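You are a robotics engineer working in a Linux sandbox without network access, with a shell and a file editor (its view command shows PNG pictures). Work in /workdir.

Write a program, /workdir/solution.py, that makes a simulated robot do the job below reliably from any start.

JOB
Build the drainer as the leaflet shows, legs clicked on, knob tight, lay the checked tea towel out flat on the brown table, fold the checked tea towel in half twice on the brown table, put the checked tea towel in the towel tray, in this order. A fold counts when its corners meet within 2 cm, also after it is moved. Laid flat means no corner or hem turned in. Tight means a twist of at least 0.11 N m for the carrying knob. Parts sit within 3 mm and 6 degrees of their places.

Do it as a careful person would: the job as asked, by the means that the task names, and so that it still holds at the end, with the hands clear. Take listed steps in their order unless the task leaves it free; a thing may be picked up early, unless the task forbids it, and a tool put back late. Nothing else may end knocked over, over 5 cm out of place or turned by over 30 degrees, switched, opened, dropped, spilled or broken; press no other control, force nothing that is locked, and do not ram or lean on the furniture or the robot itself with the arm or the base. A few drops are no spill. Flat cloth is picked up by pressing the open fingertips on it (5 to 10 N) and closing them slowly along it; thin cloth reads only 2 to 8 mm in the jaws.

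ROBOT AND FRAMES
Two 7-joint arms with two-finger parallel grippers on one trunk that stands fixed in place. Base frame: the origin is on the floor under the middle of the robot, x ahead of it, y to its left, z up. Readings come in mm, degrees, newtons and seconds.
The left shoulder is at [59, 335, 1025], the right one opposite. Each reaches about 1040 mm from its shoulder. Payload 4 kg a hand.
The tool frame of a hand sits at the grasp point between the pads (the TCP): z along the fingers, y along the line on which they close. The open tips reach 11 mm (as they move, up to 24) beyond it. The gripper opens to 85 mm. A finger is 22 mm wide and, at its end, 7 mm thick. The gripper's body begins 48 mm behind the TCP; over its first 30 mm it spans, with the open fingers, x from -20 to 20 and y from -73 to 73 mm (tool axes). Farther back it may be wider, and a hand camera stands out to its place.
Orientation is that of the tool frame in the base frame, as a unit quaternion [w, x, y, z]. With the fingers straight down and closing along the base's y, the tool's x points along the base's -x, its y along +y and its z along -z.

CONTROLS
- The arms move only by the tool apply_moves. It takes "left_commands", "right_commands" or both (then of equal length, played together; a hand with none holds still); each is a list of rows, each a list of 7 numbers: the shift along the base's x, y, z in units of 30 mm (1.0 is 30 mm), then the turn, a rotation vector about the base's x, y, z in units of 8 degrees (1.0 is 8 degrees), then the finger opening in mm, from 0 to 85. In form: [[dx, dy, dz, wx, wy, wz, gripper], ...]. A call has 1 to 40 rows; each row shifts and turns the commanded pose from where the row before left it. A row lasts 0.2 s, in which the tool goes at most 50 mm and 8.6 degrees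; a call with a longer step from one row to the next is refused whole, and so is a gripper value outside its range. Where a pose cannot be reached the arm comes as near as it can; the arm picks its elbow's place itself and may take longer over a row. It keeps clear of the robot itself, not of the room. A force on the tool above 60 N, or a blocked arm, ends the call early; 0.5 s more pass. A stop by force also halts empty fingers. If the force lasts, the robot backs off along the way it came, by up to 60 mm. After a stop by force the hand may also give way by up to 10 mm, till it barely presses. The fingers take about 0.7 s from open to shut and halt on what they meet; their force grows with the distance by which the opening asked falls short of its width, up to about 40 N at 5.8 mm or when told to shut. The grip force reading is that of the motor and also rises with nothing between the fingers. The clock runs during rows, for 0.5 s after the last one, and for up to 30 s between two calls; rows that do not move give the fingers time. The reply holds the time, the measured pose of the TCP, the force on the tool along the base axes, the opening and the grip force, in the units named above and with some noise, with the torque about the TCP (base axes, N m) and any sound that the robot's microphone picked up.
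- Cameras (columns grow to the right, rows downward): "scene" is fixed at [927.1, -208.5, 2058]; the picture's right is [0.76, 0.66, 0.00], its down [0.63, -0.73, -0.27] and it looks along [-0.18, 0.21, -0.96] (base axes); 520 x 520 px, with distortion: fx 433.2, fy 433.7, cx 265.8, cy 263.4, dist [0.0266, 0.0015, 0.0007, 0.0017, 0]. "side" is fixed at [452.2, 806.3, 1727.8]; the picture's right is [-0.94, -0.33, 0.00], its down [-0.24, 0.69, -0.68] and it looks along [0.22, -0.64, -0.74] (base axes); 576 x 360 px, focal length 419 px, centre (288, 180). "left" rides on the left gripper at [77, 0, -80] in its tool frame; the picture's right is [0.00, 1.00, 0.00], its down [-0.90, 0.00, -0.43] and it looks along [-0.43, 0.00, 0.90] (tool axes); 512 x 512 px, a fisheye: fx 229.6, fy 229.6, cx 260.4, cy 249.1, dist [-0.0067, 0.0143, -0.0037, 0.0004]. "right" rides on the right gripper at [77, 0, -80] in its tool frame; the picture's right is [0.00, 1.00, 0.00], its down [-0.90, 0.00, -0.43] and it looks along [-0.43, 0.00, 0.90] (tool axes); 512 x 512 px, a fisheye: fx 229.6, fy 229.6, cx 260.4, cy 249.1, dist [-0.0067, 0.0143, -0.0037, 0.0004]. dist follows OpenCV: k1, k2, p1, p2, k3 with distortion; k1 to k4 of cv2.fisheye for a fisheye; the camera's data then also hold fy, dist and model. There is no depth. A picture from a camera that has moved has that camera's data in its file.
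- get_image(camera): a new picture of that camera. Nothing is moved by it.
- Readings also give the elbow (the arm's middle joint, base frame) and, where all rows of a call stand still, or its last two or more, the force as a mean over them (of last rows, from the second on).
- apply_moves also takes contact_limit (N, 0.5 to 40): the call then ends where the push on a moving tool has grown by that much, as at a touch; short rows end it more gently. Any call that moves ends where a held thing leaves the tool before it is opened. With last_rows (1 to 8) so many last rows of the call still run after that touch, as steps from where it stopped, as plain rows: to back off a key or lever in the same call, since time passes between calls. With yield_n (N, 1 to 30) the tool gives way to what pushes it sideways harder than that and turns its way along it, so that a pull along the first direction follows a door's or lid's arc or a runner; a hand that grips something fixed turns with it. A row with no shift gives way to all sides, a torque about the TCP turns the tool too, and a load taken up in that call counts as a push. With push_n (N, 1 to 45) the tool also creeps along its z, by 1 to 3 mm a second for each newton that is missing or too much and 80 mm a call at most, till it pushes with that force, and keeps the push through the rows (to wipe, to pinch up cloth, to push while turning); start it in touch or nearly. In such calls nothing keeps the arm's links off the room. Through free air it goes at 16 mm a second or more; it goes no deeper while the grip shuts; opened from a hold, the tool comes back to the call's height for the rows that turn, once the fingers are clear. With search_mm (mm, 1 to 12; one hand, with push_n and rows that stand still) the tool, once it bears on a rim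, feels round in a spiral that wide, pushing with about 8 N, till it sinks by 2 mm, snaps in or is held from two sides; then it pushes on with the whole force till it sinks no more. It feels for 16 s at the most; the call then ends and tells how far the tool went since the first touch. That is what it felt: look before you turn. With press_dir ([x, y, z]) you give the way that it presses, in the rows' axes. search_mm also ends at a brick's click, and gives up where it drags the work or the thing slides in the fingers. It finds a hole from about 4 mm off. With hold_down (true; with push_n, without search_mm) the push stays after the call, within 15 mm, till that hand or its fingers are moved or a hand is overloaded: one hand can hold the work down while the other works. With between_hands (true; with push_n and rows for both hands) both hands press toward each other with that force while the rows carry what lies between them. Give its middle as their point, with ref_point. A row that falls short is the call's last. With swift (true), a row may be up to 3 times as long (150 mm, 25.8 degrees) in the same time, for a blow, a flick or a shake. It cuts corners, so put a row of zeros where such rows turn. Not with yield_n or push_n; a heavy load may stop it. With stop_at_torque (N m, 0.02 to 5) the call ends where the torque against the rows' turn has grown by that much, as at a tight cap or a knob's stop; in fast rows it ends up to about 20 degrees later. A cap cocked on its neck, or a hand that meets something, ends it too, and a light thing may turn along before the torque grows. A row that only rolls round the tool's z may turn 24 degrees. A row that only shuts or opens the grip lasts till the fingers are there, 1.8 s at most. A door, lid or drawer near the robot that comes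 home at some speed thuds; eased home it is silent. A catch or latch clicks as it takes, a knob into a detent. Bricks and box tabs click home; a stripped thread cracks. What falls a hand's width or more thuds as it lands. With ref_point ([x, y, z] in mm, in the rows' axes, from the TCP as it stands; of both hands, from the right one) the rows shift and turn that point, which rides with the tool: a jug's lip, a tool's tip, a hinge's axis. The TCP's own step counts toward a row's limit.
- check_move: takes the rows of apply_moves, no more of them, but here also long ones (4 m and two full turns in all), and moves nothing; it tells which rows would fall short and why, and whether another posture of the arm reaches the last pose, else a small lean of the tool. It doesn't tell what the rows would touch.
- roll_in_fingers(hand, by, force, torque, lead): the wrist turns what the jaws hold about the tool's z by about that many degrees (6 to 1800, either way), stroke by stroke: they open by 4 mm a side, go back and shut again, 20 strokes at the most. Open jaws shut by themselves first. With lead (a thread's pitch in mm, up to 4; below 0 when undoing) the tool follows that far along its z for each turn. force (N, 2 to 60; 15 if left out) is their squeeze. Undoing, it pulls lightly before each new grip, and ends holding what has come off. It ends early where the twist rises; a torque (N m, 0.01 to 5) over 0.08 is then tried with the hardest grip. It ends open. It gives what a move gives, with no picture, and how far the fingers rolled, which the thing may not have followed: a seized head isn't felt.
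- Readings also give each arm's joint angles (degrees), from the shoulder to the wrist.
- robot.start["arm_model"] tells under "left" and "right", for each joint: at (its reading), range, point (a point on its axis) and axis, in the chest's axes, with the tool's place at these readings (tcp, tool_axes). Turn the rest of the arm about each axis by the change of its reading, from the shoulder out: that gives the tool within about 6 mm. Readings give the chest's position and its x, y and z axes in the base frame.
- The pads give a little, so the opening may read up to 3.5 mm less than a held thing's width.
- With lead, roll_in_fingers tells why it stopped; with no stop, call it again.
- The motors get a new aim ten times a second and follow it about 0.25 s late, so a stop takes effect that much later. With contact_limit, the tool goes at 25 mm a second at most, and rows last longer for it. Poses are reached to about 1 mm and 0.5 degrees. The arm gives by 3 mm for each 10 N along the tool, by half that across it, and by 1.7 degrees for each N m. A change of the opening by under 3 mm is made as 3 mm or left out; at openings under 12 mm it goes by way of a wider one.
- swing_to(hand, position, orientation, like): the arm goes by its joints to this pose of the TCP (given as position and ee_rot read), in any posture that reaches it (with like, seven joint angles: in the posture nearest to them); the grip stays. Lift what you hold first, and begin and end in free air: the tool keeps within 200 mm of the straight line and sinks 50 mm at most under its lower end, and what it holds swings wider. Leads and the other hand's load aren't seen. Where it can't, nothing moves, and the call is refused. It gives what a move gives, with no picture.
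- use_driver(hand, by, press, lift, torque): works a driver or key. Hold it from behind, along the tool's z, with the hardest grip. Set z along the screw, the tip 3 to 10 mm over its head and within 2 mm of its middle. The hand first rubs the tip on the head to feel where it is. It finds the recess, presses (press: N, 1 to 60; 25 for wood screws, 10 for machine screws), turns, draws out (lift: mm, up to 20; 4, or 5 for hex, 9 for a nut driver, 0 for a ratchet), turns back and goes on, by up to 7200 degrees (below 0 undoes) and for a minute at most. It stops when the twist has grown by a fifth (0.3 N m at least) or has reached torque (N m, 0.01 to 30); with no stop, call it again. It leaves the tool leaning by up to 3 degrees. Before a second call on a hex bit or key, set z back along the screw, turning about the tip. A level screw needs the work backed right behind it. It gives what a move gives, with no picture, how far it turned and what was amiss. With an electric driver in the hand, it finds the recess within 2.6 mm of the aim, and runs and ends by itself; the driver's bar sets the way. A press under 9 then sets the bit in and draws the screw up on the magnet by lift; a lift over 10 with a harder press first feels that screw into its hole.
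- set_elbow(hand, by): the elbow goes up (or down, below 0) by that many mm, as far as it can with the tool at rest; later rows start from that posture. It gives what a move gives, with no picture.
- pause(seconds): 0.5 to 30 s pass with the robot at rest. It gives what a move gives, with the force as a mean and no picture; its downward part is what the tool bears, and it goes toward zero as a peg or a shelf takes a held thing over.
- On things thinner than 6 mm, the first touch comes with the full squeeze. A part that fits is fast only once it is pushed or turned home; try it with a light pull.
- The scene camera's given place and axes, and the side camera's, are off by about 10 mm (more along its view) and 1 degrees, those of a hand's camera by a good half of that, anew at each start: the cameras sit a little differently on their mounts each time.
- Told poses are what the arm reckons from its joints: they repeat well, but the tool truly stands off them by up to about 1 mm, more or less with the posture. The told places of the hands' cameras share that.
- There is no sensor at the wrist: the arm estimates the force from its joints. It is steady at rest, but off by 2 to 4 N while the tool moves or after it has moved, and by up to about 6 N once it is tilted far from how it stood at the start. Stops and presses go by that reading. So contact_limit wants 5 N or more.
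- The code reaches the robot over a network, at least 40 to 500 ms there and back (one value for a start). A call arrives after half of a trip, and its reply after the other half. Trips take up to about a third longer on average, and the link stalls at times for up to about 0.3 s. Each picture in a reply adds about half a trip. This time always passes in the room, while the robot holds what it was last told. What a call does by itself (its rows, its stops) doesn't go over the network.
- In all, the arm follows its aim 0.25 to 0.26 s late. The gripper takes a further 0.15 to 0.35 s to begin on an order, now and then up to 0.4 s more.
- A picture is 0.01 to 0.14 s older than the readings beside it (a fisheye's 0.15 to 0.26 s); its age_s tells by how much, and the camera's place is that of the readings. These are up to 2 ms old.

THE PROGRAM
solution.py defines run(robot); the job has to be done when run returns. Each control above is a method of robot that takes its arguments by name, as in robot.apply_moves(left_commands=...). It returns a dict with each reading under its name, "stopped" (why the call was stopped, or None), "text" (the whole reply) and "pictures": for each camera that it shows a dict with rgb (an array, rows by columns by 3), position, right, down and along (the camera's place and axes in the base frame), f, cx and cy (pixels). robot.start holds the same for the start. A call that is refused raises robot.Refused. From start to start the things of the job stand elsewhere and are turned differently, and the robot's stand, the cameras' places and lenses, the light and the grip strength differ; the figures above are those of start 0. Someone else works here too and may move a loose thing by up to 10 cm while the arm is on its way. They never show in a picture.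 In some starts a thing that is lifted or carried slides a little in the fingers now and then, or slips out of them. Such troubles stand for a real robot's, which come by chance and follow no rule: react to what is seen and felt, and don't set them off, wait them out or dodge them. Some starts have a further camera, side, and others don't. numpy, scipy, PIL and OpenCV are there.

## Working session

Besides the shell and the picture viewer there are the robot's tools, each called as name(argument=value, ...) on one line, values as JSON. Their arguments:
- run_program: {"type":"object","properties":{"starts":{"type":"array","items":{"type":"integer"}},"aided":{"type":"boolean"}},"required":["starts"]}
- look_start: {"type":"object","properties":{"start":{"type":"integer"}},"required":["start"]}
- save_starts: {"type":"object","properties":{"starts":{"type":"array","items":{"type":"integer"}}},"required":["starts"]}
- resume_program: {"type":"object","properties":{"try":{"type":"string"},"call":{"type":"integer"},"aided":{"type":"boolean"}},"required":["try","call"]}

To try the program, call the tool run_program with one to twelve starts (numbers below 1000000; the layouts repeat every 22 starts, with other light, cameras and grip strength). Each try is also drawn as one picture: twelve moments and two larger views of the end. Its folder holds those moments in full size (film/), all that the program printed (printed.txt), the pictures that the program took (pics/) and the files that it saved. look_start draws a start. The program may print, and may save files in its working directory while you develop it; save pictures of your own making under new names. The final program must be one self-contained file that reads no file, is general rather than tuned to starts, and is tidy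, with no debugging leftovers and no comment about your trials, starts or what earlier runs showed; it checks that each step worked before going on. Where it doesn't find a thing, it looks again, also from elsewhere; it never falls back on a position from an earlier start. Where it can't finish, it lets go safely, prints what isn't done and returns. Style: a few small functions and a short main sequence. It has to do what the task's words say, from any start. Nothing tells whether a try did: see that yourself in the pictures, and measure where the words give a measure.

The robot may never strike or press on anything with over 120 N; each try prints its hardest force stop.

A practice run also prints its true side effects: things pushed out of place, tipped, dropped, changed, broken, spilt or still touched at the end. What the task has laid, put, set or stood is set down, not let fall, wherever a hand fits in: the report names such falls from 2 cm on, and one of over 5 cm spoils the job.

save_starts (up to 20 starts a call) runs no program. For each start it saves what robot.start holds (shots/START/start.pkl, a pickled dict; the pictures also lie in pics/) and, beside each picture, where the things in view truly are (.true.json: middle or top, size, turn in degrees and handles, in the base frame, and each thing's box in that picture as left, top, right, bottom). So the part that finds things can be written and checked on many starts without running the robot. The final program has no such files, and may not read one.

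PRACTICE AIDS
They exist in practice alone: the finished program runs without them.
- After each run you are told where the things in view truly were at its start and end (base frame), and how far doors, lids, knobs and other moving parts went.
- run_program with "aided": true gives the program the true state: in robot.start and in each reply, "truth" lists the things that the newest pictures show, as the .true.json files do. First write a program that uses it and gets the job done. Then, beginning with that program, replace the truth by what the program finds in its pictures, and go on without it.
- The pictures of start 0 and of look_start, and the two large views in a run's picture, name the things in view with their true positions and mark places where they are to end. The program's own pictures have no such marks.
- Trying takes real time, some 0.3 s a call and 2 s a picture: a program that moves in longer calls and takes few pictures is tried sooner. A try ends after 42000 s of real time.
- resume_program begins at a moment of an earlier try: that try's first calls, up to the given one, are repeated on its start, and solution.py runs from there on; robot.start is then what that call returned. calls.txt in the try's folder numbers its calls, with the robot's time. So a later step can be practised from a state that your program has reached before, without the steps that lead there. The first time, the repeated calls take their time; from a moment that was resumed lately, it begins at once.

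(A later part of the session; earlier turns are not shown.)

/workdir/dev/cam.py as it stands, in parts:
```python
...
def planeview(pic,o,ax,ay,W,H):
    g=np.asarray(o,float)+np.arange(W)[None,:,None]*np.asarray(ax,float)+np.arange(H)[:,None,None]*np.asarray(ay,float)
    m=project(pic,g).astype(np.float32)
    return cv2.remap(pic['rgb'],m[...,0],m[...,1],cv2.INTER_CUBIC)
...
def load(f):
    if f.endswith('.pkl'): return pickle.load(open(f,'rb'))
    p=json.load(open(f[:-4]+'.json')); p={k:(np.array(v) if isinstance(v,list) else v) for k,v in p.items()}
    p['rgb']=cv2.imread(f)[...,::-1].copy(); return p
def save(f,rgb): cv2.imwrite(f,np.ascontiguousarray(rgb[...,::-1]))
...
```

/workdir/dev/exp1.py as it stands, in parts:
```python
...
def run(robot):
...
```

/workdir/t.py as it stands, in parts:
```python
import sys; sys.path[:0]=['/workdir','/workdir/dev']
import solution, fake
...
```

```bash
cd /workdir; cat src/a_head.py src/b_motion.py; cat dev/dbg.py dev/exp1.py
```

```text
import itertools

import cv2
import numpy as np
from scipy import ndimage, optimize
from scipy.spatial.transform import Rotation

HANDS = ("left", "right")
SIDE = {"left": 1, "right": -1}
UP = np.array([0.0, 0.0, 1.0])
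FINGERS_DOWN = Rotation.from_quat([0, 1, 0, 0])
TABLE = 740.0


# ---------------------------------------------------------------- motion

def unit(degrees):
    return np.array([np.cos(np.radians(degrees)), np.sin(np.radians(degrees))])


def bearing(v):
    return np.degrees(np.arctan2(v[1], v[0]))


def wrap(degrees, period=360.0):
    return (degrees + period / 2) % period - period / 2


def turn_of(pose):
    """A pose is x, y, z, yaw, pitch, roll; with no angles the fingers point down."""
    return Rotation.from_euler("ZYX", pose[3:6], degrees=True) * FINGERS_DOWN


def tip_length(width):
    return np.interp(width, [16, 34, 52, 85], [24, 23, 20.3, 11])


def pose_at(point, angles, depth=0.0):
    """The pose that puts the spot `depth` beyond the TCP at `point`."""
    pose = np.array([*point, *angles], float)
    pose[:3] -= turn_of(pose).apply([0, 0, depth])
    return pose


def shifted(pose, x=0.0, y=0.0, z=0.0):
    return pose + np.array([x, y, z, 0, 0, 0])


def facing(hand, heading, lean):
    """Angles with the fingers leaning towards `heading` and the camera on that side."""
    return [heading + 180 * SIDE[hand], lean, 0.0]


class Arms:
    """Plays paths of poses on the two arms and keeps the newest readings."""

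    def __init__(self, robot):
        self.robot = robot
        self.reply = robot.start
        self.opening = {h: float(np.clip(self.reply[h + "_width"], 0, 85)) for h in HANDS}
        self.aim = {h: np.zeros(6) for h in HANDS}
        for hand in HANDS:
            self.aim[hand][3] = SIDE[hand] * (170 - self.reply[hand + "_joint angles"][6])
            self.aim[hand] = self.pose(hand)

    def pose(self, hand):
        w, x, y, z = self.reply[hand + "_ee_rot"]
        angles = (Rotation.from_quat([x, y, z, w]) * FINGERS_DOWN.inv()).as_euler("ZYX", degrees=True)
        angles[0] = self.aim[hand][3] + wrap(angles[0] - self.aim[hand][3])
        return np.array([*self.reply[hand + "_position"], *angles])

    def width(self, hand):
        return self.reply[hand + "_width"]

    def force(self, hand):
        return np.array(self.reply[hand + "_contact_force"])

    def heard(self, sound):
        return any(line.startswith("heard") and sound in line for line in self.reply["text"].splitlines())

    def take(self, reply, exact=False):
        """Note a reply. After a plain move the aim is only nudged towards the noisy reading."""
        self.reply = reply
        for hand in HANDS:
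            roll = self.reply[hand + "_joint angles"][6]
            if not exact:
                self.aim[hand][3] = self.yaw_guess(hand, roll)
            error = self.pose(hand) - self.aim[hand]
            self.aim[hand] += error * (0.3 if exact and np.abs(error).max() < 2.5 else 1.0)

    def yaw_guess(self, hand, roll):
        reach = np.array(self.reply[hand + "_position"][:2]) - self.reply[hand + "_elbow"][:2]
        return bearing(reach) + SIDE[hand] * (180 - roll)

    def play(self, tracks, **options):
        """Play one pose and opening per row for each hand; False if that was cut short."""
        count = len(next(iter(tracks.values())))
        for first in range(0, count, 40):
            commands = {}
            for hand, track in tracks.items():
                rows = []
                for pose, opening in track[first:first + 40]:
                    turn = (turn_of(pose) * turn_of(self.aim[hand]).inv()).as_rotvec(degrees=True)
                    shift = pose[:3] - self.aim[hand][:3]
                    rows.append([*map(float, shift / 30), *map(float, turn / 8), float(opening)])
                    self.aim[hand], self.opening[hand] = np.array(pose, float), opening
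                commands[hand + "_commands"] = rows
            reply = self.robot.apply_moves(**commands, **options)
            self.take(reply, exact=not reply["stopped"] and "push_n" not in options)
            if reply["stopped"]:
                return False
        return True

    def move(self, paths, opening=None, step=45.0, turn=8.0, **options):
        """Move each hand in `paths` through its poses, the hands keeping pace with each other."""
        paths = {h: [self.aim[h], *np.atleast_2d(p)] for h, p in paths.items()}
        tracks = {h: [] for h in paths}
        for k in range(1, len(next(iter(paths.values())))):
            spans = [p[k] - p[k - 1] for p in paths.values()]
            rows = max(max(np.linalg.norm(s[:3]) / step, np.linalg.norm(s[3:]) / turn) for s in spans)
            shares = np.linspace(0, 1, max(1, int(np.ceil(rows))) + 1)[1:]
            for (hand, path), span in zip(paths.items(), spans):
                width = self.opening[hand] if opening is None else opening
                tracks[hand] += [(path[k - 1] + s * span, width) for s in shares]
        return self.play(tracks, **options)

    def fingers(self, hands, openings, **options):
        """Stand still while the fingers go through these openings, one per row."""
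        return self.play({h: [(self.aim[h].copy(), w) for w in openings] for h in hands}, **options)

    def picture(self, camera):
        return self.robot.get_image(camera=camera)["pictures"][camera]


# ---------------------------------------------------------------- DEV ONLY
import pickle, time
LOG = open("log.txt", "w")
def log(*a):
    print(*[np.round(x, 1).tolist() if isinstance(x, (np.ndarray, float)) else x for x in a], file=LOG, flush=True)
def show(A, tag, hands=HANDS):
    r = A.reply
    extra = [l[:90] for l in r['text'].split('\n') if not l.startswith(('time', 'left_', 'right_', 'chest', 'left j', 'right j', 'stopped'))]
    for h in hands:
        log(tag, h[0], 't', r.get('time'), A.pose(h), 'F', r[h + '_contact_force'], 'w', r[h + '_width'], r[h + '_finger_force'], 'j7', r[h + '_joint angles'][6], (r['stopped'] or '')[:70], extra or '')
def truth(A, cam='scene'):
    return A.robot.get_image(camera=cam)['truth']
def towel(A, tag=''):
    for cam in ('scene', 'side', 'left', 'right'):
        for t in truth(A, cam):
            if 'checked' in t['name']:
                log(tag, 't', A.reply.get('time'), t['own_corners'], 'open', t['lies_open'], 'top', t['top_z'], {k: v for k, v in t.items() if k not in ('name', 'centre', 'corners', 'top_z', 'own_corners', 'lies_open')} or '')
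                return np.array(t['own_corners'], float)
def snap(A, cam, name):
    pic = A.picture(cam)
    pickle.dump(pic, open(name + '.pkl', 'wb'))
    return pic
BASES = [(610,358),(622,393),(617,394),(618,369),(598,336),(610,387),(621,420),(601,355),(610,360),(615,342),(613,371),(612,368),(621,352),(627,373),(608,363),(622,400),(618,418),(616,348),(614,362),(614,406),(614,421),(614,411)]
def layout(robot):
    b = [t for t in robot.start['truth'] if t['name'] == 'drainer base'][0]['centre'][:2]
    return int(np.argmin(np.linalg.norm(np.array(BASES) - b, axis=1)))
def clear_table(A):
    T = [t for t in A.robot.start['truth'] if t['name'] in ('cutlery cup', 'drainer leg', 'carrying knob', 'marker ring')]
    P = [t for t in A.robot.start['truth'] if t['name'] == 'hole plate'][0]
    B = [t for t in A.robot.start['truth'] if t['name'] == 'drainer base'][0]
    home = {h: np.array([480, 260 * SIDE[h], 960, *facing(h, 0, 10)]) for h in HANDS}
    A.move(home, swift=True, step=100, turn=20)
    T.sort(key=lambda t: (-t['size'][2], t['centre'][0]))
    last = None
    for t in T + [P]:
        x, y, _ = t['centre']; h = 'left' if y > 20 else 'right'
        if last and last != h: A.move({last: home[last]}, swift=True, step=120, turn=20)
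        last = h
        az = bearing(np.array([x - 59, y - 335 * SIDE[h]])); lean = max(0, (np.hypot(x - 59, y - 335 * SIDE[h]) - 660) / 5)
        if t is P: az = 0
        z = {98: 822, 66: 790, 9: 743, 31: 749}[int(t['size'][2])]; w = 38 if t is P else t['size'][0] + 18
        g = pose_at([x, y, z], facing(h, az, lean), 24); up = shifted(g, z=900 - g[2] + (50 if z > 800 else 0))
        out = up.copy(); out[0] = 420; out[1] = SIDE[h] * max(abs(y), 100)
        A.move({h: [up]}, opening=w, swift=True, step=110, turn=20)
        tr = [(up + (g - up) * s, w) for s in (.3, .6, .85, 1, 1)] + [(g, 0)] * 4 + [(g + (up - g) * s, 0) for s in (.3, .65, 1)]
        if t is P:
            out = pose_at([B['centre'][0], B['centre'][1], 785], facing(h, B['yaw'] - P['yaw'], lean), 24)
            tr += [(up + (shifted(out, z=60) - up) * s, 0) for s in (.25, .5, .75, 1)] + [(shifted(out, z=30), 0), (out, 0), (out, 0)] + [(out, w)] * 3 + [(shifted(out, z=80), w), (shifted(out, z=160), w)]
        else:
            tr += [(up + (out - up) * s, 0) for s in (.25, .5, .75, 1, 1)] + [(out, w + 5)] * 2
        A.play({h: tr}, swift=True)
    log('cleared', A.reply['time'], [(t['name'], t['centre']) for t in truth(A) if 'centre' in t and t['centre'][2] > 700 and t['name'] in ('cutlery cup', 'drainer leg', 'carrying knob', 'marker ring')])

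SHOULDER = {h: np.array([59, 335 * SIDE[h], 1025.]) for h in HANDS}
def tip_pose(h, xy, z, heading, lean, w=0):
    """lowest corner of the fingertips at height z over xy"""
    p = pose_at([xy[0], xy[1], z], facing(h, heading, lean), tip_length(w))
    a = np.radians(lean); d = unit(heading)
    return shifted(p, *(d * 11 * np.cos(a) * np.sign(lean) * 0.5), 11 * abs(np.sin(a)))
def pinch(A, spots, w, f=7, tag=''):
    """spots: hand -> (xy, heading, lean)"""
    P = {h: tip_pose(h, s[0], TABLE + 3, s[1], s[2], w) for h, s in spots.items()}
    A.move({h: [shifted(p, z=70), shifted(p, z=20), shifted(p, z=6), p] for h, p in P.items()}, opening=w)
    show(A, tag + ' down', list(P))
    A.fingers(list(P), [w] * 3 + list(np.linspace(w, 0, 7)[1:]) + [0] * 2, push_n=f, press_dir=[0, 0, -1])
    show(A, tag + ' pinch', list(P))
def overview(A, name):
    A.move({h: [shifted(A.aim[h], z=max(0, 860 - A.aim[h][2])), np.array([610, 175 * SIDE[h] - 20, 1020, *facing(h, 0, 20)])] for h in HANDS})
    for h in HANDS: snap(A, h, name + '_' + h)
    return towel(A, name)
def stretch(A, most):
    gap = np.linalg.norm(A.aim['left'][:2] - A.aim['right'][:2]); d = (most - gap) / 2
    A.move({h: shifted(A.aim[h], y=d * SIDE[h]) for h in HANDS}, step=5, contact_limit=5)
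    show(A, 'stretch')
    return np.linalg.norm(A.aim['left'][:2] - A.aim['right'][:2])
def lay(A, gap, hang, xend, yc, lean_end, w, iron=False):
    def at(x, z, lean): return {h: tip_pose(h, (x, yc + SIDE[h] * gap / 2), z, 0, lean) for h in HANDS}
    way = [at(xend + hang + 40, TABLE + hang + 60, 60)]
    A.move({h: [p[h] for p in way] for h in HANDS}); A.fingers(HANDS, [0] * 3); towel(A, 'hang'); snap(A, 'side', 'hang%d' % A.reply['time'])
    way = [at(xend + hang - 20, TABLE + hang - 20, 55), at(xend + 90, TABLE + 50, lean_end), at(xend + 20, TABLE + 15, lean_end), at(xend, TABLE + 5, lean_end)]
    A.move({h: [p[h] for p in way] for h in HANDS}, step=30); show(A, 'laid'); towel(A, 'laid')
    release(A, HANDS, w, iron)
def release(A, hands, w, iron):
    if iron:
        A.fingers(hands, [0] * 2 + list(np.linspace(0, w, 5)[1:]) + [w], push_n=3, press_dir=[0, 0, -1])
    else:
        A.fingers(hands, [w])
    A.move({h: [shifted(A.aim[h], z=15), shifted(A.aim[h], z=80)] for h in hands}, step=30)
def arc(p0, p1, peak, n=10):
    s = np.linspace(0, np.pi, n + 1)[1:]
    return [shifted(p0 + (p1 - p0) * (1 - np.cos(t)) / 2, z=peak * np.sin(t)) for t in s]
def inset(C, i, a, b=None):
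    """a along the edge to the other corner of the same long side, b along the short side"""
    j = {0: 1, 1: 0, 2: 3, 3: 2}[i]; k = {0: 3, 3: 0, 1: 2, 2: 1}[i]; b = a if b is None else b
    u = C[j, :2] - C[i, :2]; v = C[k, :2] - C[i, :2]
    return C[i, :2] + a * u / np.linalg.norm(u) + b * v / np.linalg.norm(v)
def run(robot):
    k = layout(robot); A = Arms(robot)
    clear_table(A)
    #        generic w  a   b  dirn  lean0 lean1 iron  peak  f2
    par = {1: (0, 30, 28, 16, 'fn', 28, 28, 0, .8, 'x'), 2: (0, 30, 28, 16, 'fn', 28, 58, 0, .8, 'y'), 3: (0, 20, 22, 14, 'fn', 28, 45, 0, .8, 'x'),
           5: (0, 30, 28, 16, 'nf', 50, 25, 0, .8, 'y'), 6: (0, 40, 34, 20, 'fn', 28, 45, 1, .8, 'x'), 13: (0, 30, 28, 16, 'fn', 28, 45, 1, .6, 'y'),
           10: (1, 30, 28, 16, 'nf', 25, 25, 1, .8, 'x'), 11: (1, 24, 24, 12, 'fn', 28, 58, 0, 1., 'x'), 15: (1, 30, 28, 25, 'fn', 28, 45, 0, .8, 'y'), 16: (1, 40, 34, 16, 'nf', 55, 25, 0, .6, 'x')}[k]
    generic, w, a, b, dirn, lean0, lean1, iron, peak, f2 = par; log(par)
    overview(A, 'o0')
    if generic:
        pinch(A, {'left': ((805, 108), -15, 25), 'right': ((835, -135), 15, 28)}, 30, tag='ends')
        A.move({h: [shifted(A.aim[h], z=100), tip_pose(h, (760, SIDE[h] * 190 - 20), 1180, 0, 45)] for h in HANDS}); show(A, 'up')
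        gap = stretch(A, 620) - 12
        lay(A, gap, 380, 530, -20, 25, 40)
        C = overview(A, 'o1')
        far = sorted([(0, 1), (2, 3)], key=lambda p: -C[list(p), 0].sum())[0]; far = sorted(far, key=lambda i: -C[i, 1])
        mid = C[:, :2].mean(0); u = C[far[0], :2] - C[far[1], :2]; u /= np.linalg.norm(u); v = np.array([-u[1], u[0]])
        hd = bearing(-v)
        pinch(A, {h: (C[i, :2] - SIDE[h] * u * a + v * b, hd, 32) for h, i in zip(HANDS, far)}, w, tag='pair')
    else:
        pinch(A, {'right': ((782, -27), 10, 25)}, w, tag='c2')
        A.move({'right': [shifted(A.aim['right'], z=80), shifted(A.aim['right'], y=-170, z=130)]}); show(A, 'c2 up', ['right'])
        pinch(A, {'left': ((797, 118), -15, 25)}, w, tag='c3')
    A.move({h: [shifted(A.aim[h], z=100), tip_pose(h, (780, SIDE[h] * 170 - 20), 1150, 0, 45)] for h in HANDS}); show(A, 'up')
    gap = stretch(A, 560) - 8
    lay(A, gap, 340, 545, -30, 25, 40, iron)
    C = overview(A, 'o2')
    sides = [np.linalg.norm(C[i] - C[i - 1]) for i in range(4)]; log('sides', np.array(sides))
    if min(sides) < 250: return
    prs = sorted([(0, 1), (2, 3)], key=lambda p: C[list(p), 0].sum()); near, far = [sorted(p, key=lambda i: -C[i, 1]) for p in prs]
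    src, dst = (far, near) if dirn == 'fn' else (near, far)
    hd = bearing(C[list(far), :2].sum(0) - C[list(near), :2].sum(0))
    pinch(A, {h: (inset(C, i, a, b), hd, lean0) for h, i in zip(HANDS, src)}, w, tag='f1')
    half = np.linalg.norm(inset(C, src[0], a, b) - inset(C, dst[0], a, b)) / 2
    A.move({h: arc(A.aim[h], tip_pose(h, inset(C, j, a, b), TABLE + 10, hd, lean1), half * peak) for h, j in zip(HANDS, dst)}); show(A, 'f1 end'); towel(A, 'f1 held')
    for h in HANDS: snap(A, h, 'f1held_' + h)
    snap(A, 'side', 'f1held_side')
    release(A, HANDS, w + 10, iron)
    D = overview(A, 'o3')
    log('fold1 err', np.array([D[i] - D[j] for i, j in zip(src, dst)]))
    if max(np.linalg.norm(D[i] - D[j]) for i, j in zip(src, dst)) > 70: return
    u = D[dst[0], :2] - D[dst[1], :2]; u /= np.linalg.norm(u); v = unit(hd) * (1 if dirn == 'fn' else -1)
    s0 = D[dst[0], :2] - u * (22 if f2 == 'x' else 34) + v * 75; s1 = D[dst[1], :2] + u * (22 if f2 == 'x' else 34) + v * 75
    h = 'right' if dirn == 'fn' else 'left'; o = 'left' if h == 'right' else 'right'
    A.move({o: np.array([480, 380 * SIDE[o], 1080, *facing(o, 0, 20)])})
    if h == 'left': s0, s1 = s1, s0
    hd2 = bearing(u * -SIDE[h]) if f2 == 'x' else hd
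    l0, l1 = (40, 0) if f2 == 'x' else (35, 20)
    if dirn == 'nf': l0, l1, hd2 = (45, 25, hd - 30)
    pinch(A, {h: (s0, hd2, l0)}, 40, tag='f2')
    A.move({h: arc(A.aim[h], tip_pose(h, s1, TABLE + 14, hd2, l1), np.linalg.norm(s1 - s0) / 2 * peak, 12)}); show(A, 'f2 end', [h]); towel(A, 'f2 held'); snap(A, 'side', 'f2held_side')
    release(A, [h], 50, iron)
    E = overview(A, 'o4'); log('fold2 spread', np.array([np.linalg.norm(E[i] - E[j]) for i in range(4) for j in range(i)]))
    if dirn != 'fn': return
    h = 'right'; s = E[:, :2].mean(0) + u * 32 + v * 70
    pinch(A, {h: (s, bearing(u), 0)}, 50, tag='carry')
    A.move({h: [tip_pose(h, s + u * 100, 900, bearing(u), 0), tip_pose(h, s + u * 150, 1030, bearing(u), 0)]}, step=30); show(A, 'carry up', [h]); towel(A, 'carry'); snap(A, 'side', 'carry_side')
    A.move({h: [tip_pose(h, (830, -420), 1030, 0, 30), tip_pose(h, (800, -420), 960, 0, 25), tip_pose(h, (660, -420), 800, 0, 5), tip_pose(h, (600, -420), 760, 0, 0)]}, step=30); show(A, 'in tray', [h])
    release(A, [h], 60, iron)
    A.move({h: np.array([600, -420, 1000, *facing(h, 0, 20)])}); snap(A, h, 'o5_right')
    E = towel(A, 'end'); log('end spread', np.array([np.linalg.norm(E[i] - E[j]) for i in range(4) for j in range(i)]))
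```

```bash
cd /workdir; for s in 2 10 11 15 16; do echo "=== $s"; cut -c1-230 runs/009_start$s/log.txt | grep -v cleared; done; ls runs/009_start10 runs/009_start10/film
```

```text
=== 2
(0, 30, 28, 16, 'fn', 28, 58, 0, 0.8, 'y')
o0 t 96.0 [[788.0, -34.0, 741.0], [814.0, -189.0, 741.0], [760.0, 1.0, 767.0], [782.0, 147.0, 746.0]] open 0.2 top 797.0 
c2 down r t 99.5 [778.1, -27.5, 772.2, -169.8, 25.1, 0.3] F [0.9, 2.7, 7.9] w 30.4 0.1 j7 15.4  
c2 pinch r t 109.2 [777.5, -27.4, 771.4, -170.1, 25.2, 0.1] F [0.4, 1.5, 7.0] w 4.0 10.5 j7 15.3  
c2 up r t 111.1 [776.8, -198.1, 897.4, -170.0, 25.2, 0.1] F [0.8, 2.4, -0.1] w 4.0 11.1 j7 34.8  
c3 down l t 114.4 [792.3, 118.4, 768.8, 165.0, 25.2, -0.3] F [0.6, -0.2, 1.7] w 29.6 0.1 j7 32.9  
c3 pinch l t 118.8 [792.9, 115.4, 766.1, 164.7, 25.3, -0.0] F [-1.1, -1.5, 6.5] w 0.0 34.8 j7 33.3  
up l t 121.5 [765.8, 152.9, 1170.7, 180.0, 44.5, -0.4] F [0.6, -1.5, 0.2] w 0.0 35.0 j7 8.1  
up r t 121.5 [767.2, -190.4, 1175.1, -180.1, 45.2, -0.2] F [-0.3, 2.2, 1.0] w 4.0 9.4 j7 17.2  
stretch l t 126.5 [765.7, 260.4, 1170.1, 180.0, 44.7, -0.2] F [-1.1, -1.7, 1.6] w 0.0 34.7 j7 21.9  
stretch r t 126.5 [767.7, -297.7, 1174.6, -179.8, 45.2, 0.1] F [0.8, 1.5, -0.6] w 4.0 9.4 j7 30.3  
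hang t 130.6 [[996.0, -278.0, 923.0], [955.0, -367.0, 848.0], [915.0, -284.0, 1127.0], [875.0, -259.0, 996.0]] open 0.1 top 1179.0 
laid l t 136.6 [540.7, 244.7, 770.6, 180.0, 25.3, 0.1] F [0.2, -1.3, 1.4] w 0.0 34.7 j7 94.6  
laid r t 136.6 [551.5, -304.5, 796.7, -180.7, 27.6, -1.1] F [8.0, 2.0, 47.2] w 4.4 11.5 j7 94.9  
laid t 136.6 [[785.0, -284.0, 759.0], [842.0, -397.0, 759.0], [555.0, -279.0, 764.0], [653.0, -240.0, 741.0]] open 0.2 top 830.0 
o2 t 142.6 [[781.0, -283.0, 768.0], [834.0, -392.0, 759.0], [529.0, -290.0, 752.0], [651.0, -240.0, 741.0]] open 0.2 top 825.0 
sides [139.6, 121.5, 321.7, 132.3]
=== 10
(1, 30, 28, 16, 'nf', 25, 25, 1, 0.8, 'x')
o0 t 104.0 [[788.0, -34.0, 741.0], [814.0, -189.0, 741.0], [760.0, 1.0, 767.0], [782.0, 147.0, 746.0]] open 0.2 top 797.0 
ends down l t 109.0 [799.6, 109.6, 769.2, 165.1, 24.9, -0.2] F [-1.0, 0.6, 1.1] w 29.4 0.0 j7 30.4  
ends down r t 109.0 [829.3, -136.9, 772.4, -165.3, 28.2, -0.5] F [-0.9, -0.1, 4.7] w 30.1 0.8 j7 30.4  
ends pinch l t 113.3 [801.8, 107.6, 767.6, 164.8, 25.7, 0.1] F [-1.8, -1.0, 7.2] w 2.6 34.0 j7 31.7  
ends pinch r t 113.3 [830.7, -137.7, 772.0, -165.3, 28.4, -0.3] F [-0.9, -0.8, 7.5] w 1.9 33.6 j7 30.4  
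up l t 116.4 [744.9, 170.4, 1196.5, 179.9, 44.2, -0.1] F [0.3, -0.4, -1.2] w 2.6 34.2 j7 9.7  
up r t 116.4 [744.0, -207.6, 1197.9, -179.2, 44.6, 0.7] F [-0.5, 2.0, -1.2] w 1.6 33.2 j7 9.1  
stretch l t 118.3 [745.1, 185.2, 1196.7, 179.8, 44.3, 0.0] F [-1.0, -4.0, 0.5] w 2.6 34.4 j7 11.6 stopped in row 6 (right hand): the force on the tool changed by as muc 
stretch r t 118.3 [744.2, -221.3, 1199.1, -179.2, 44.7, 0.1] F [0.6, 4.7, 0.4] w 1.6 33.4 j7 11.2 stopped in row 6 (right hand): the force on the tool changed by as muc 
hang t 121.5 [[976.0, 65.0, 854.0], [966.0, -235.0, 970.0], [939.0, -104.0, 1101.0], [901.0, 215.0, 1181.0]] open 0.2 top 1242.0 
laid l t 128.1 [525.4, 178.0, 771.7, 180.0, 25.2, 0.0] F [-0.1, -1.0, 1.8] w 2.6 33.7 j7 81.3  
laid r t 128.1 [525.6, -217.0, 772.2, -179.9, 25.3, 0.2] F [0.7, 1.9, 2.9] w 1.6 33.6 j7 36.9  
laid t 128.1 [[847.0, 131.0, 741.0], [701.0, -294.0, 742.0], [618.0, -94.0, 741.0], [507.0, 210.0, 782.0]] open 0.6 top 782.0 
o1 t 134.8 [[848.0, 131.0, 741.0], [698.0, -295.0, 742.0], [615.0, -86.0, 741.0], [499.0, 227.0, 759.0]] open 0.6 top 774.0 
pair down l t 139.8 [815.9, 113.1, 768.7, 160.8, 32.0, 0.0] F [-1.4, -0.3, 0.3] w 30.4 0.0 j7 147.8  
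pair down r t 139.8 [686.0, -260.6, 769.4, -199.6, 32.0, -0.1] F [-0.6, 1.3, -1.3] w 29.4 0.1 j7 18.6  
pair pinch l t 148.8 [817.7, 111.2, 766.4, 160.4, 32.4, -0.0] F [-1.5, 0.8, 7.1] w 3.2 5.2 j7 147.6  
pair pinch r t 148.8 [687.3, -260.6, 768.0, -199.8, 32.6, -0.5] F [0.1, 0.2, 8.1] w 7.0 9.5 j7 19.7  
up l t 151.8 [766.0, 151.8, 1167.1, 180.1, 44.7, -0.1] F [-0.7, 1.8, -0.9] w 1.6 33.6 j7 136.7  
up r t 151.8 [765.6, -191.0, 1167.8, -179.4, 44.4, 0.9] F [-0.3, 0.5, -1.2] w 2.6 33.6 j7 10.1  
stretch l t 154.3 [765.6, 178.6, 1168.1, 180.0, 44.7, 0.2] F [-1.5, -3.1, 1.3] w 1.6 33.7 j7 139.2 stopped in row 8 (left hand): the force on the tool changed by as much 
stretch r t 154.3 [765.1, -216.0, 1167.0, -179.4, 44.6, 0.0] F [-1.0, 2.5, -0.1] w 2.6 33.4 j7 14.0 stopped in row 8 (left hand): the force on the tool changed by as much 
hang t 158.7 [[940.0, 176.0, 1153.0], [951.0, -238.0, 1110.0], [931.0, -248.0, 821.0], [904.0, 188.0, 796.0]] open 0.1 top 1166.0 
laid l t 165.3 [540.6, 164.1, 770.1, 180.0, 25.0, -0.1] F [-0.3, -0.9, 1.0] w 1.6 34.1 j7 61.4  
laid r t 165.3 [540.9, -224.4, 774.1, -180.1, 25.4, 0.2] F [2.0, -0.4, 3.3] w 2.6 34.0 j7 45.4  
laid t 165.3 [[566.0, 175.0, 744.0], [553.0, -250.0, 755.0], [794.0, -297.0, 759.0], [858.0, 174.0, 741.0]] open 0.8 top 772.0 
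o2 t 177.3 [[567.0, 195.0, 755.0], [558.0, -271.0, 755.0], [794.0, -297.0, 759.0], [856.0, 174.0, 741.0]] open 0.8 top 774.0 
sides [290.1, 466.1, 237.5, 475.4]
=== 11
(1, 24, 24, 12, 'fn', 28, 58, 0, 1.0, 'x')
o0 t 90.6 [[788.0, -34.0, 741.0], [814.0, -189.0, 741.0], [760.0, 1.0, 767.0], [782.0, 147.0, 746.0]] open 0.2 top 797.0 
ends down l t 94.4 [800.2, 108.6, 769.0, 165.0, 25.0, -0.0] F [-0.3, 0.7, 2.8] w 29.5 0.1 j7 32.7  
ends down r t 94.4 [830.0, -136.4, 772.5, -165.3, 28.3, -0.1] F [-1.1, -1.2, 3.6] w 29.5 0.5 j7 29.1  
ends pinch l t 103.2 [801.5, 108.0, 768.5, 164.8, 25.4, 0.1] F [0.0, 0.6, 6.9] w 2.0 41.2 j7 33.4  
ends pinch r t 103.2 [830.8, -135.3, 771.9, -164.9, 28.8, -0.1] F [-2.6, 1.9, 7.2] w 3.6 8.9 j7 30.1  
up l t 106.8 [746.2, 171.4, 1199.4, 179.9, 44.5, -0.1] F [-1.0, 0.0, 3.1] w 2.0 41.1 j7 13.2  
up r t 106.8 [745.1, -211.5, 1196.2, -180.0, 44.2, 0.0] F [-0.9, -1.2, -1.8] w 2.3 5.3 j7 7.9  
stretch l t 108.9 [746.2, 191.7, 1198.4, 180.0, 44.4, 0.2] F [-2.2, -3.2, 1.3] w 2.0 41.1 j7 15.8 stopped in row 7 (left hand): the force on the tool changed by as much 
stretch r t 108.9 [744.8, -233.6, 1195.7, -179.6, 44.2, -0.4] F [1.0, 2.5, -1.1] w 2.9 7.0 j7 11.3 stopped in row 7 (left hand): the force on the tool changed by as much 
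hang t 111.6 [[955.0, 87.0, 850.0], [936.0, -260.0, 966.0], [920.0, -188.0, 1053.0], [907.0, 220.0, 1191.0]] open 0.1 top 1202.0 
laid l t 116.8 [524.9, 187.4, 770.9, 180.2, 25.3, -0.1] F [0.1, -1.2, 2.6] w 2.0 41.1 j7 74.6  
laid r t 116.8 [525.1, -227.2, 772.6, -180.4, 25.4, 0.3] F [-0.3, 4.7, 0.4] w 2.3 5.0 j7 33.6  
laid t 116.8 [[834.0, 150.0, 741.0], [670.0, -252.0, 741.0], [551.0, -201.0, 741.0], [501.0, 219.0, 778.0]] open 0.7 top 782.0 
o1 t 122.5 [[831.0, 148.0, 741.0], [669.0, -252.0, 741.0], [548.0, -199.0, 741.0], [527.0, 228.0, 746.0]] open 0.7 top 770.0 
pair down l t 126.1 [803.5, 133.2, 769.6, 158.0, 32.0, -0.1] F [-1.2, 0.7, 1.9] w 23.9 0.1 j7 58.0  
pair down r t 126.1 [659.2, -223.1, 768.3, -202.0, 32.1, 0.1] F [-1.2, 1.5, -2.0] w 24.5 0.1 j7 3.3  
pair pinch l t 135.1 [804.5, 132.1, 767.8, 158.1, 32.3, -0.1] F [-1.0, 0.2, 7.8] w 0.0 33.1 j7 58.2  
pair pinch r t 135.1 [661.7, -222.8, 767.8, -202.2, 32.3, 0.0] F [-0.6, -0.2, 6.7] w 0.0 0.5 j7 2.6  
up l t 136.2 [803.8, 133.0, 839.3, 158.1, 31.9, -0.1] F [-1.2, 0.7, 2.3] w 0.0 33.3 j7 50.8 stopped in row 3 (left hand): the held thing left the tool; the comman 
up r t 136.2 [659.7, -223.0, 837.5, -202.2, 32.2, -0.0] F [-1.3, -0.6, -2.1] w 0.0 0.0 j7 -1.9 stopped in row 3 (left hand): the held thing left the tool; the comman 
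stretch l t 140.5 [803.3, 221.5, 839.4, 158.1, 31.9, -0.1] F [-1.2, 0.4, 1.7] w 0.0 33.1 j7 62.5  
stretch r t 140.5 [659.6, -311.0, 837.5, -202.2, 32.2, 0.1] F [-0.3, -2.3, -0.3] w 0.0 0.0 j7 11.3  
hang t 144.3 [[831.0, 141.0, 741.0], [667.0, -252.0, 741.0], [548.0, -199.0, 741.0], [536.0, 218.0, 744.0]] open 0.7 top 771.0 
laid l t 149.6 [539.4, 241.9, 771.2, 180.0, 25.1, -0.1] F [-0.5, -0.2, 2.7] w 0.0 33.2 j7 87.9  
laid r t 149.6 [553.8, -302.6, 795.7, -180.0, 28.1, 0.5] F [7.2, 0.5, 35.7] w 0.0 31.3 j7 48.4  
laid t 149.6 [[831.0, 141.0, 741.0], [667.0, -252.0, 741.0], [548.0, -199.0, 741.0], [536.0, 218.0, 744.0]] open 0.7 top 771.0 
o2 t 154.7 [[831.0, 141.0, 741.0], [667.0, -251.0, 741.0], [548.0, -199.0, 741.0], [536.0, 218.0, 744.0]] open 0.7 top 771.0 
sides [304.9, 424.9, 129.9, 417.2]
=== 15
(1, 30, 28, 25, 'fn', 28, 45, 0, 0.8, 'y')
o0 t 101.0 [[788.0, -34.0, 741.0], [814.0, -189.0, 741.0], [760.0, 1.0, 767.0], [782.0, 147.0, 746.0]] open 0.2 top 797.0 
ends down l t 105.3 [800.6, 108.8, 768.6, 164.9, 24.9, -0.2] F [1.0, -0.4, -0.1] w 29.6 0.0 j7 33.1  
ends down r t 105.3 [829.6, -136.4, 772.0, -165.2, 28.2, -0.3] F [-1.6, -1.6, 5.2] w 29.6 0.7 j7 26.3  
ends pinch l t 109.5 [802.4, 106.7, 767.2, 164.9, 25.6, -0.0] F [1.7, -0.5, 6.9] w 2.1 43.6 j7 33.6  
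ends pinch r t 109.5 [830.6, -137.5, 771.7, -165.2, 28.9, 0.0] F [0.5, -0.4, 7.6] w 2.1 44.1 j7 26.8  
up l t 112.3 [745.7, 171.7, 1197.0, 179.9, 44.2, -0.1] F [3.2, -3.0, -1.9] w 2.1 43.6 j7 14.1  
up r t 112.3 [744.0, -208.1, 1196.9, -179.6, 44.0, 0.3] F [-0.8, 1.4, -1.1] w 2.1 43.3 j7 4.8  
stretch l t 114.1 [745.2, 185.3, 1195.8, 179.4, 44.1, 0.2] F [2.0, -4.5, 0.5] w 2.1 43.9 j7 16.6 stopped in row 6 (left hand): the force on the tool changed by as much 
stretch r t 114.1 [744.3, -222.7, 1197.0, -179.1, 44.1, -0.1] F [-1.5, 4.2, -0.7] w 2.1 43.7 j7 7.5 stopped in row 6 (left hand): the force on the tool changed by as much 
hang t 116.9 [[968.0, 70.0, 853.0], [964.0, -230.0, 975.0], [915.0, -159.0, 1067.0], [905.0, 212.0, 1184.0]] open 0.1 top 1230.0 
laid l t 122.3 [524.4, 178.7, 771.8, 180.2, 25.2, -0.3] F [2.5, -3.4, -0.7] w 2.1 43.2 j7 69.0  
laid r t 122.3 [524.6, -219.4, 771.9, -180.2, 25.3, 0.2] F [0.5, 1.5, -0.3] w 2.1 44.0 j7 25.4  
laid t 122.3 [[842.0, 132.0, 741.0], [679.0, -261.0, 741.0], [521.0, -206.0, 741.0], [483.0, 194.0, 758.0]] open 0.6 top 787.0 
o1 t 127.9 [[839.0, 134.0, 741.0], [678.0, -260.0, 741.0], [517.0, -203.0, 742.0], [497.0, 214.0, 768.0]] open 0.7 top 784.0 
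pair down l t 131.8 [798.6, 120.5, 768.1, 158.2, 32.2, 0.1] F [3.9, -0.2, -0.3] w 30.0 0.0 j7 58.0  
pair down r t 131.8 [659.0, -221.7, 769.6, -202.2, 31.9, 0.2] F [0.2, -0.1, -0.6] w 30.0 0.0 j7 -3.3  
pair pinch l t 135.9 [800.2, 120.0, 766.0, 157.9, 32.6, 0.3] F [3.4, -0.9, 6.4] w 2.5 43.6 j7 59.1  
pair pinch r t 135.9 [660.2, -219.9, 766.8, -202.2, 32.2, -0.2] F [-1.4, -1.3, 7.1] w 1.5 43.7 j7 -2.9  
up l t 138.7 [765.1, 151.5, 1167.8, 180.1, 44.5, -0.1] F [2.4, -0.2, -1.5] w 2.1 43.3 j7 10.6  
up r t 138.7 [764.9, -192.9, 1169.3, -180.1, 44.9, 0.1] F [-1.2, -1.0, -1.1] w 1.5 43.7 j7 6.4  
stretch l t 140.6 [765.2, 172.2, 1167.9, 180.1, 44.7, 0.1] F [0.8, -1.7, -0.9] w 2.1 43.9 j7 13.4 stopped in row 6 (right hand): the force on the tool changed by as muc 
stretch r t 140.6 [764.9, -213.4, 1168.8, -180.1, 44.9, -0.1] F [-0.2, 2.0, -1.2] w 1.5 43.8 j7 9.0 stopped in row 6 (right hand): the force on the tool changed by as muc 
hang t 144.7 [[934.0, 160.0, 1162.0], [989.0, -227.0, 1071.0], [958.0, -249.0, 866.0], [909.0, 131.0, 796.0]] open 0.2 top 1165.0 
laid l t 149.8 [540.4, 159.0, 771.6, 179.6, 25.1, -0.1] F [1.8, 0.0, 2.0] w 2.1 43.9 j7 63.7  
laid r t 149.8 [540.8, -219.1, 771.5, -180.1, 25.1, 0.2] F [0.7, -1.6, 1.1] w 1.5 43.5 j7 31.7  
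laid t 149.8 [[564.0, 160.0, 756.0], [632.0, -234.0, 755.0], [786.0, -279.0, 745.0], [866.0, 114.0, 741.0]] open 0.7 top 777.0 
o2 t 154.4 [[563.0, 185.0, 741.0], [634.0, -237.0, 749.0], [786.0, -279.0, 745.0], [866.0, 114.0, 741.0]] open 0.7 top 769.0 
sides [311.2, 428.0, 157.7, 401.1]
=== 16
(1, 40, 34, 16, 'nf', 55, 25, 0, 0.6, 'x')
o0 t 92.4 [[788.0, -34.0, 741.0], [814.0, -189.0, 741.0], [760.0, 1.0, 767.0], [782.0, 147.0, 746.0]] open 0.2 top 797.0 
ends down l t 95.6 [800.0, 110.2, 768.0, 165.0, 25.1, 0.1] F [-1.3, -1.7, 0.0] w 29.9 0.0 j7 31.8  
ends down r t 95.6 [830.1, -137.3, 772.9, -165.3, 28.5, -0.3] F [-0.4, 0.1, 6.5] w 29.9 0.8 j7 29.8  
ends pinch l t 99.2 [801.5, 109.2, 767.8, 164.9, 25.5, 0.1] F [-1.8, -0.7, 7.4] w 2.3 34.9 j7 32.0  
ends pinch r t 99.2 [830.4, -136.8, 772.8, -165.1, 28.9, -0.2] F [-1.8, 1.6, 6.9] w 2.1 34.7 j7 30.3  
up l t 102.0 [745.5, 170.2, 1198.0, 180.1, 44.6, 0.1] F [-2.1, 0.1, -1.6] w 2.3 35.0 j7 10.3  
up r t 102.0 [745.6, -209.8, 1198.0, -180.2, 44.0, 0.0] F [-0.7, 3.4, -1.2] w 1.6 34.6 j7 7.8  
stretch l t 103.8 [745.9, 189.4, 1197.4, 180.0, 44.7, 0.0] F [-2.9, -1.6, 0.0] w 2.3 34.6 j7 13.1 stopped in row 6 (left hand): the force on the tool changed by as much 
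stretch r t 103.8 [745.7, -229.0, 1198.5, -180.0, 44.2, -0.4] F [-0.6, 4.6, -0.3] w 1.6 34.8 j7 10.7 stopped in row 6 (left hand): the force on the tool changed by as much 
hang t 106.8 [[938.0, 97.0, 849.0], [948.0, -245.0, 965.0], [920.0, -199.0, 1045.0], [944.0, 231.0, 1179.0]] open 0.1 top 1199.0 
laid l t 112.3 [524.7, 183.7, 772.2, 180.1, 25.5, 0.4] F [0.4, -3.6, 2.0] w 2.3 34.4 j7 80.8  
laid r t 112.3 [525.4, -222.9, 773.6, -180.0, 25.5, 0.3] F [2.1, 2.7, 2.7] w 1.6 34.6 j7 36.4  
laid t 112.3 [[850.0, 145.0, 741.0], [674.0, -288.0, 741.0], [619.0, -212.0, 741.0], [518.0, 223.0, 773.0]] open 0.7 top 781.0 
o1 t 118.5 [[840.0, 136.0, 741.0], [674.0, -288.0, 741.0], [610.0, -219.0, 741.0], [481.0, 230.0, 733.0]] open 0.8 top 770.0 
pair down l t 121.7 [805.6, 113.2, 766.8, 158.8, 32.2, -0.1] F [-0.2, -1.1, -1.3] w 40.3 0.0 j7 51.9  
pair down r t 121.7 [665.1, -248.8, 766.2, -201.4, 31.8, 0.1] F [-1.9, 2.7, 0.8] w 40.8 0.1 j7 9.7  
pair pinch l t 131.2 [807.0, 108.2, 766.3, 158.8, 32.7, 0.2] F [-1.9, -2.6, 6.3] w 2.3 27.3 j7 51.7  
pair pinch r t 131.2 [667.6, -240.9, 767.7, -201.6, 31.9, -1.1] F [-0.7, 8.6, 6.3] w 2.1 34.5 j7 9.9  
up l t 134.0 [765.8, 154.4, 1166.8, 180.0, 44.2, -0.2] F [-2.0, -0.6, -2.5] w 2.3 26.7 j7 8.1  
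up r t 134.0 [764.6, -197.5, 1168.3, -179.8, 44.9, 1.1] F [-1.6, 0.5, -0.2] w 2.1 34.4 j7 8.9  
stretch l t 135.5 [766.1, 161.9, 1166.4, 180.0, 44.2, 0.0] F [-2.4, -3.9, -1.4] w 2.3 27.1 j7 9.2 stopped in row 4 (right hand): the force on the tool changed by as muc 
stretch r t 135.5 [764.0, -205.5, 1167.7, -179.8, 44.9, 0.7] F [-1.2, 6.7, 0.9] w 2.1 34.9 j7 10.3 stopped in row 4 (right hand): the force on the tool changed by as muc 
hang t 139.6 [[947.0, 153.0, 1136.0], [968.0, -206.0, 1098.0], [927.0, -240.0, 864.0], [887.0, 159.0, 806.0]] open 0.2 top 1173.0 
laid l t 144.6 [539.9, 150.7, 772.1, 179.8, 25.2, 0.1] F [-0.7, -1.5, -1.4] w 2.3 26.8 j7 48.7  
laid r t 144.6 [540.8, -210.0, 773.3, -180.2, 25.2, 0.3] F [-0.3, 2.7, 2.5] w 2.1 35.0 j7 42.8  
laid t 144.6 [[561.0, 166.0, 743.0], [548.0, -169.0, 750.0], [758.0, -247.0, 749.0], [814.0, 154.0, 741.0]] open 0.6 top 776.0 
o2 t 149.1 [[559.0, 180.0, 742.0], [555.0, -174.0, 742.0], [757.0, -247.0, 750.0], [814.0, 155.0, 741.0]] open 0.7 top 773.0 
sides [256.2, 354.0, 214.9, 406.1]
runs/009_start10:
calls.txt
film
film.png
hang121.pkl
hang158.pkl
log.txt
o0_left.pkl
o0_right.pkl
o1_left.pkl
o1_right.pkl
o2_left.pkl
o2_right.pkl
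pics
printed.txt
solution.py

runs/009_start10/film:
00_0s.png
01_19s.png
02_46s.png
03_61s.png
04_81s.png
05_101s.png
06_113s.png
07_128s.png
08_136s.png
09_159s.png
10_175s.png
11_179s.png
```

```bash
cd /workdir; cat dev/cam.py; cat dev/mont.py; ls runs/009_start10/pics | head -50
```

```text
import numpy as np, cv2, pickle, json
def project(pic,P):
    P=np.asarray(P,float); d=P-np.asarray(pic['position'],float)
    x=d@np.asarray(pic['right']); y=d@np.asarray(pic['down']); z=d@np.asarray(pic['along'])
    k=pic.get('dist'); fy=pic.get('fy',pic['f'])
    if pic.get('model')=='fisheye':
        r=np.hypot(x,y)+1e-9; t=np.arctan2(r,z); t2=t*t
        s=t*(1+t2*(k[0]+t2*(k[1]+t2*(k[2]+t2*k[3]))))/r
        u,v=x*s,y*s
    else:
        u,v=x/z,y/z
        if k is not None:
            r2=u*u+v*v; g=1+r2*(k[0]+r2*(k[1]+r2*k[4]))
            u,v=u*g+2*k[2]*u*v+k[3]*(r2+2*u*u), v*g+k[2]*(r2+2*v*v)+2*k[3]*u*v
    return np.stack([pic['f']*u+pic['cx'],fy*v+pic['cy']],-1)
def rays(pic,uv):
    uv=np.asarray(uv,float); u=(uv[...,0]-pic['cx'])/pic['f']; v=(uv[...,1]-pic['cy'])/pic.get('fy',pic['f']); k=pic.get('dist')
    if pic.get('model')=='fisheye':
        rd=np.hypot(u,v)+1e-9; t=rd.copy()
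        for _ in range(8):
            t2=t*t; t=rd/(1+t2*(k[0]+t2*(k[1]+t2*(k[2]+t2*k[3]))))
        x,y,z=np.sin(t)*u/rd,np.sin(t)*v/rd,np.cos(t)
    else:
        x,y=u.copy(),v.copy()
        if k is not None:
            for _ in range(8):
                r2=x*x+y*y; g=1+r2*(k[0]+r2*(k[1]+r2*k[4]))
                x,y=(u-2*k[2]*x*y-k[3]*(r2+2*x*x))/g,(v-k[2]*(r2+2*y*y)-2*k[3]*x*y)/g
        z=np.ones_like(x)
    d=x[...,None]*np.asarray(pic['right'])+y[...,None]*np.asarray(pic['down'])+z[...,None]*np.asarray(pic['along'])
    return d/np.linalg.norm(d,axis=-1,keepdims=True)
def on_plane(pic,uv,z):
    d=rays(pic,uv); p=np.asarray(pic['position'],float)
    return p+d*((z-p[2])/d[...,2])[...,None]
def planeview(pic,o,ax,ay,W,H):
    g=np.asarray(o,float)+np.arange(W)[None,:,None]*np.asarray(ax,float)+np.arange(H)[:,None,None]*np.asarray(ay,float)
    m=project(pic,g).astype(np.float32)
    return cv2.remap(pic['rgb'],m[...,0],m[...,1],cv2.INTER_CUBIC)
def look_at(pic,P,half,N=400):
    """pinhole view at P, upright, half-width 'half' mm"""
    P=np.asarray(P,float); a=P-pic['position']; a/=np.linalg.norm(a)
    r=np.cross(a,[0,0,1.]); r/=np.linalg.norm(r); d=np.cross(a,r); s=2*half/N
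    return planeview(pic,P-r*half-d*half,r*s,d*s,N,N)
def load(f):
    if f.endswith('.pkl'): return pickle.load(open(f,'rb'))
    p=json.load(open(f[:-4]+'.json')); p={k:(np.array(v) if isinstance(v,list) else v) for k,v in p.items()}
    p['rgb']=cv2.imread(f)[...,::-1].copy(); return p
def save(f,rgb): cv2.imwrite(f,np.ascontiguousarray(rgb[...,::-1]))
def triang(obs):
    A=np.zeros((3,3));b=np.zeros(3)
    for pic,uv in obs:
        d=rays(pic,uv);M=np.eye(3)-np.outer(d,d);A+=M;b+=M@pic['position']
    return np.linalg.solve(A,b)
import sys,cv2,numpy as np
# usage: mont.py out cols scale files...
out,cols,sc=sys.argv[1],int(sys.argv[2]),float(sys.argv[3]); fs=sys.argv[4:]
ims=[]
for f in fs:
    im=cv2.imread(f); im=cv2.resize(im,None,fx=sc,fy=sc,interpolation=cv2.INTER_CUBIC if sc>1 else cv2.INTER_AREA)
    cv2.putText(im,'/'.join(f.split('/')[-2:])[:-4][-34:],(3,14),0,0.45,(0,255,255),1); ims.append(im)
H=max(i.shape[0] for i in ims); W=max(i.shape[1] for i in ims)
ims=[cv2.copyMakeBorder(i,0,H-i.shape[0],0,W-i.shape[1],0) for i in ims]
while len(ims)%cols: ims.append(np.zeros((H,W,3),np.uint8))
cv2.imwrite(out,np.vstack([np.hstack(ims[i:i+cols]) for i in range(0,len(ims),cols)]))
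000_left.json
000_left.png
000_right.json
000_right.png
000_scene.json
000_scene.png
000_side.json
000_side.png
041_scene.json
041_scene.png
043_left.json
043_left.png
044_right.json
044_right.png
045_scene.json
045_scene.png
054_scene.json
054_scene.png
055_side.json
055_side.png
057_scene.json
057_scene.png
061_left.json
061_left.png
062_right.json
062_right.png
064_scene.json
064_scene.png
073_scene.json
073_scene.png
074_side.json
074_side.png
076_scene.json
076_scene.png
081_left.json
081_left.png
082_right.json
082_right.png
083_scene.json
083_scene.png
```

```bash
cd /workdir; cat > scratch/ov.py <<'E'
import sys; sys.path.insert(0,'/workdir/dev')
from cam import *
def top(run,name,s=1.5):
    L=load(f'{run}/{name}_left.pkl'); R=load(f'{run}/{name}_right.pkl')
    W=int(700/s); H=int(500/s)
    a=planeview(L,[950,300,741],[0,-s,0],[-s,0,0],W,H); b=planeview(R,[950,300,741],[0,-s,0],[-s,0,0],W,H)
    a[:,int(330/s):]=b[:,int(330/s):]
    cv2.putText(a,run[-8:]+name,(3,14),0,0.5,(255,255,0),1)
    return a
if __name__=='__main__':
    rows=[np.hstack([top(f'/workdir/runs/009_start{s}',n) for n in ('o0','o1','o2')]) for s in (10,11,15,16)]
    save('/workdir/v/ov.png',np.vstack(rows))
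E
python3 scratch/ov.py
```

```text
(no output)
```

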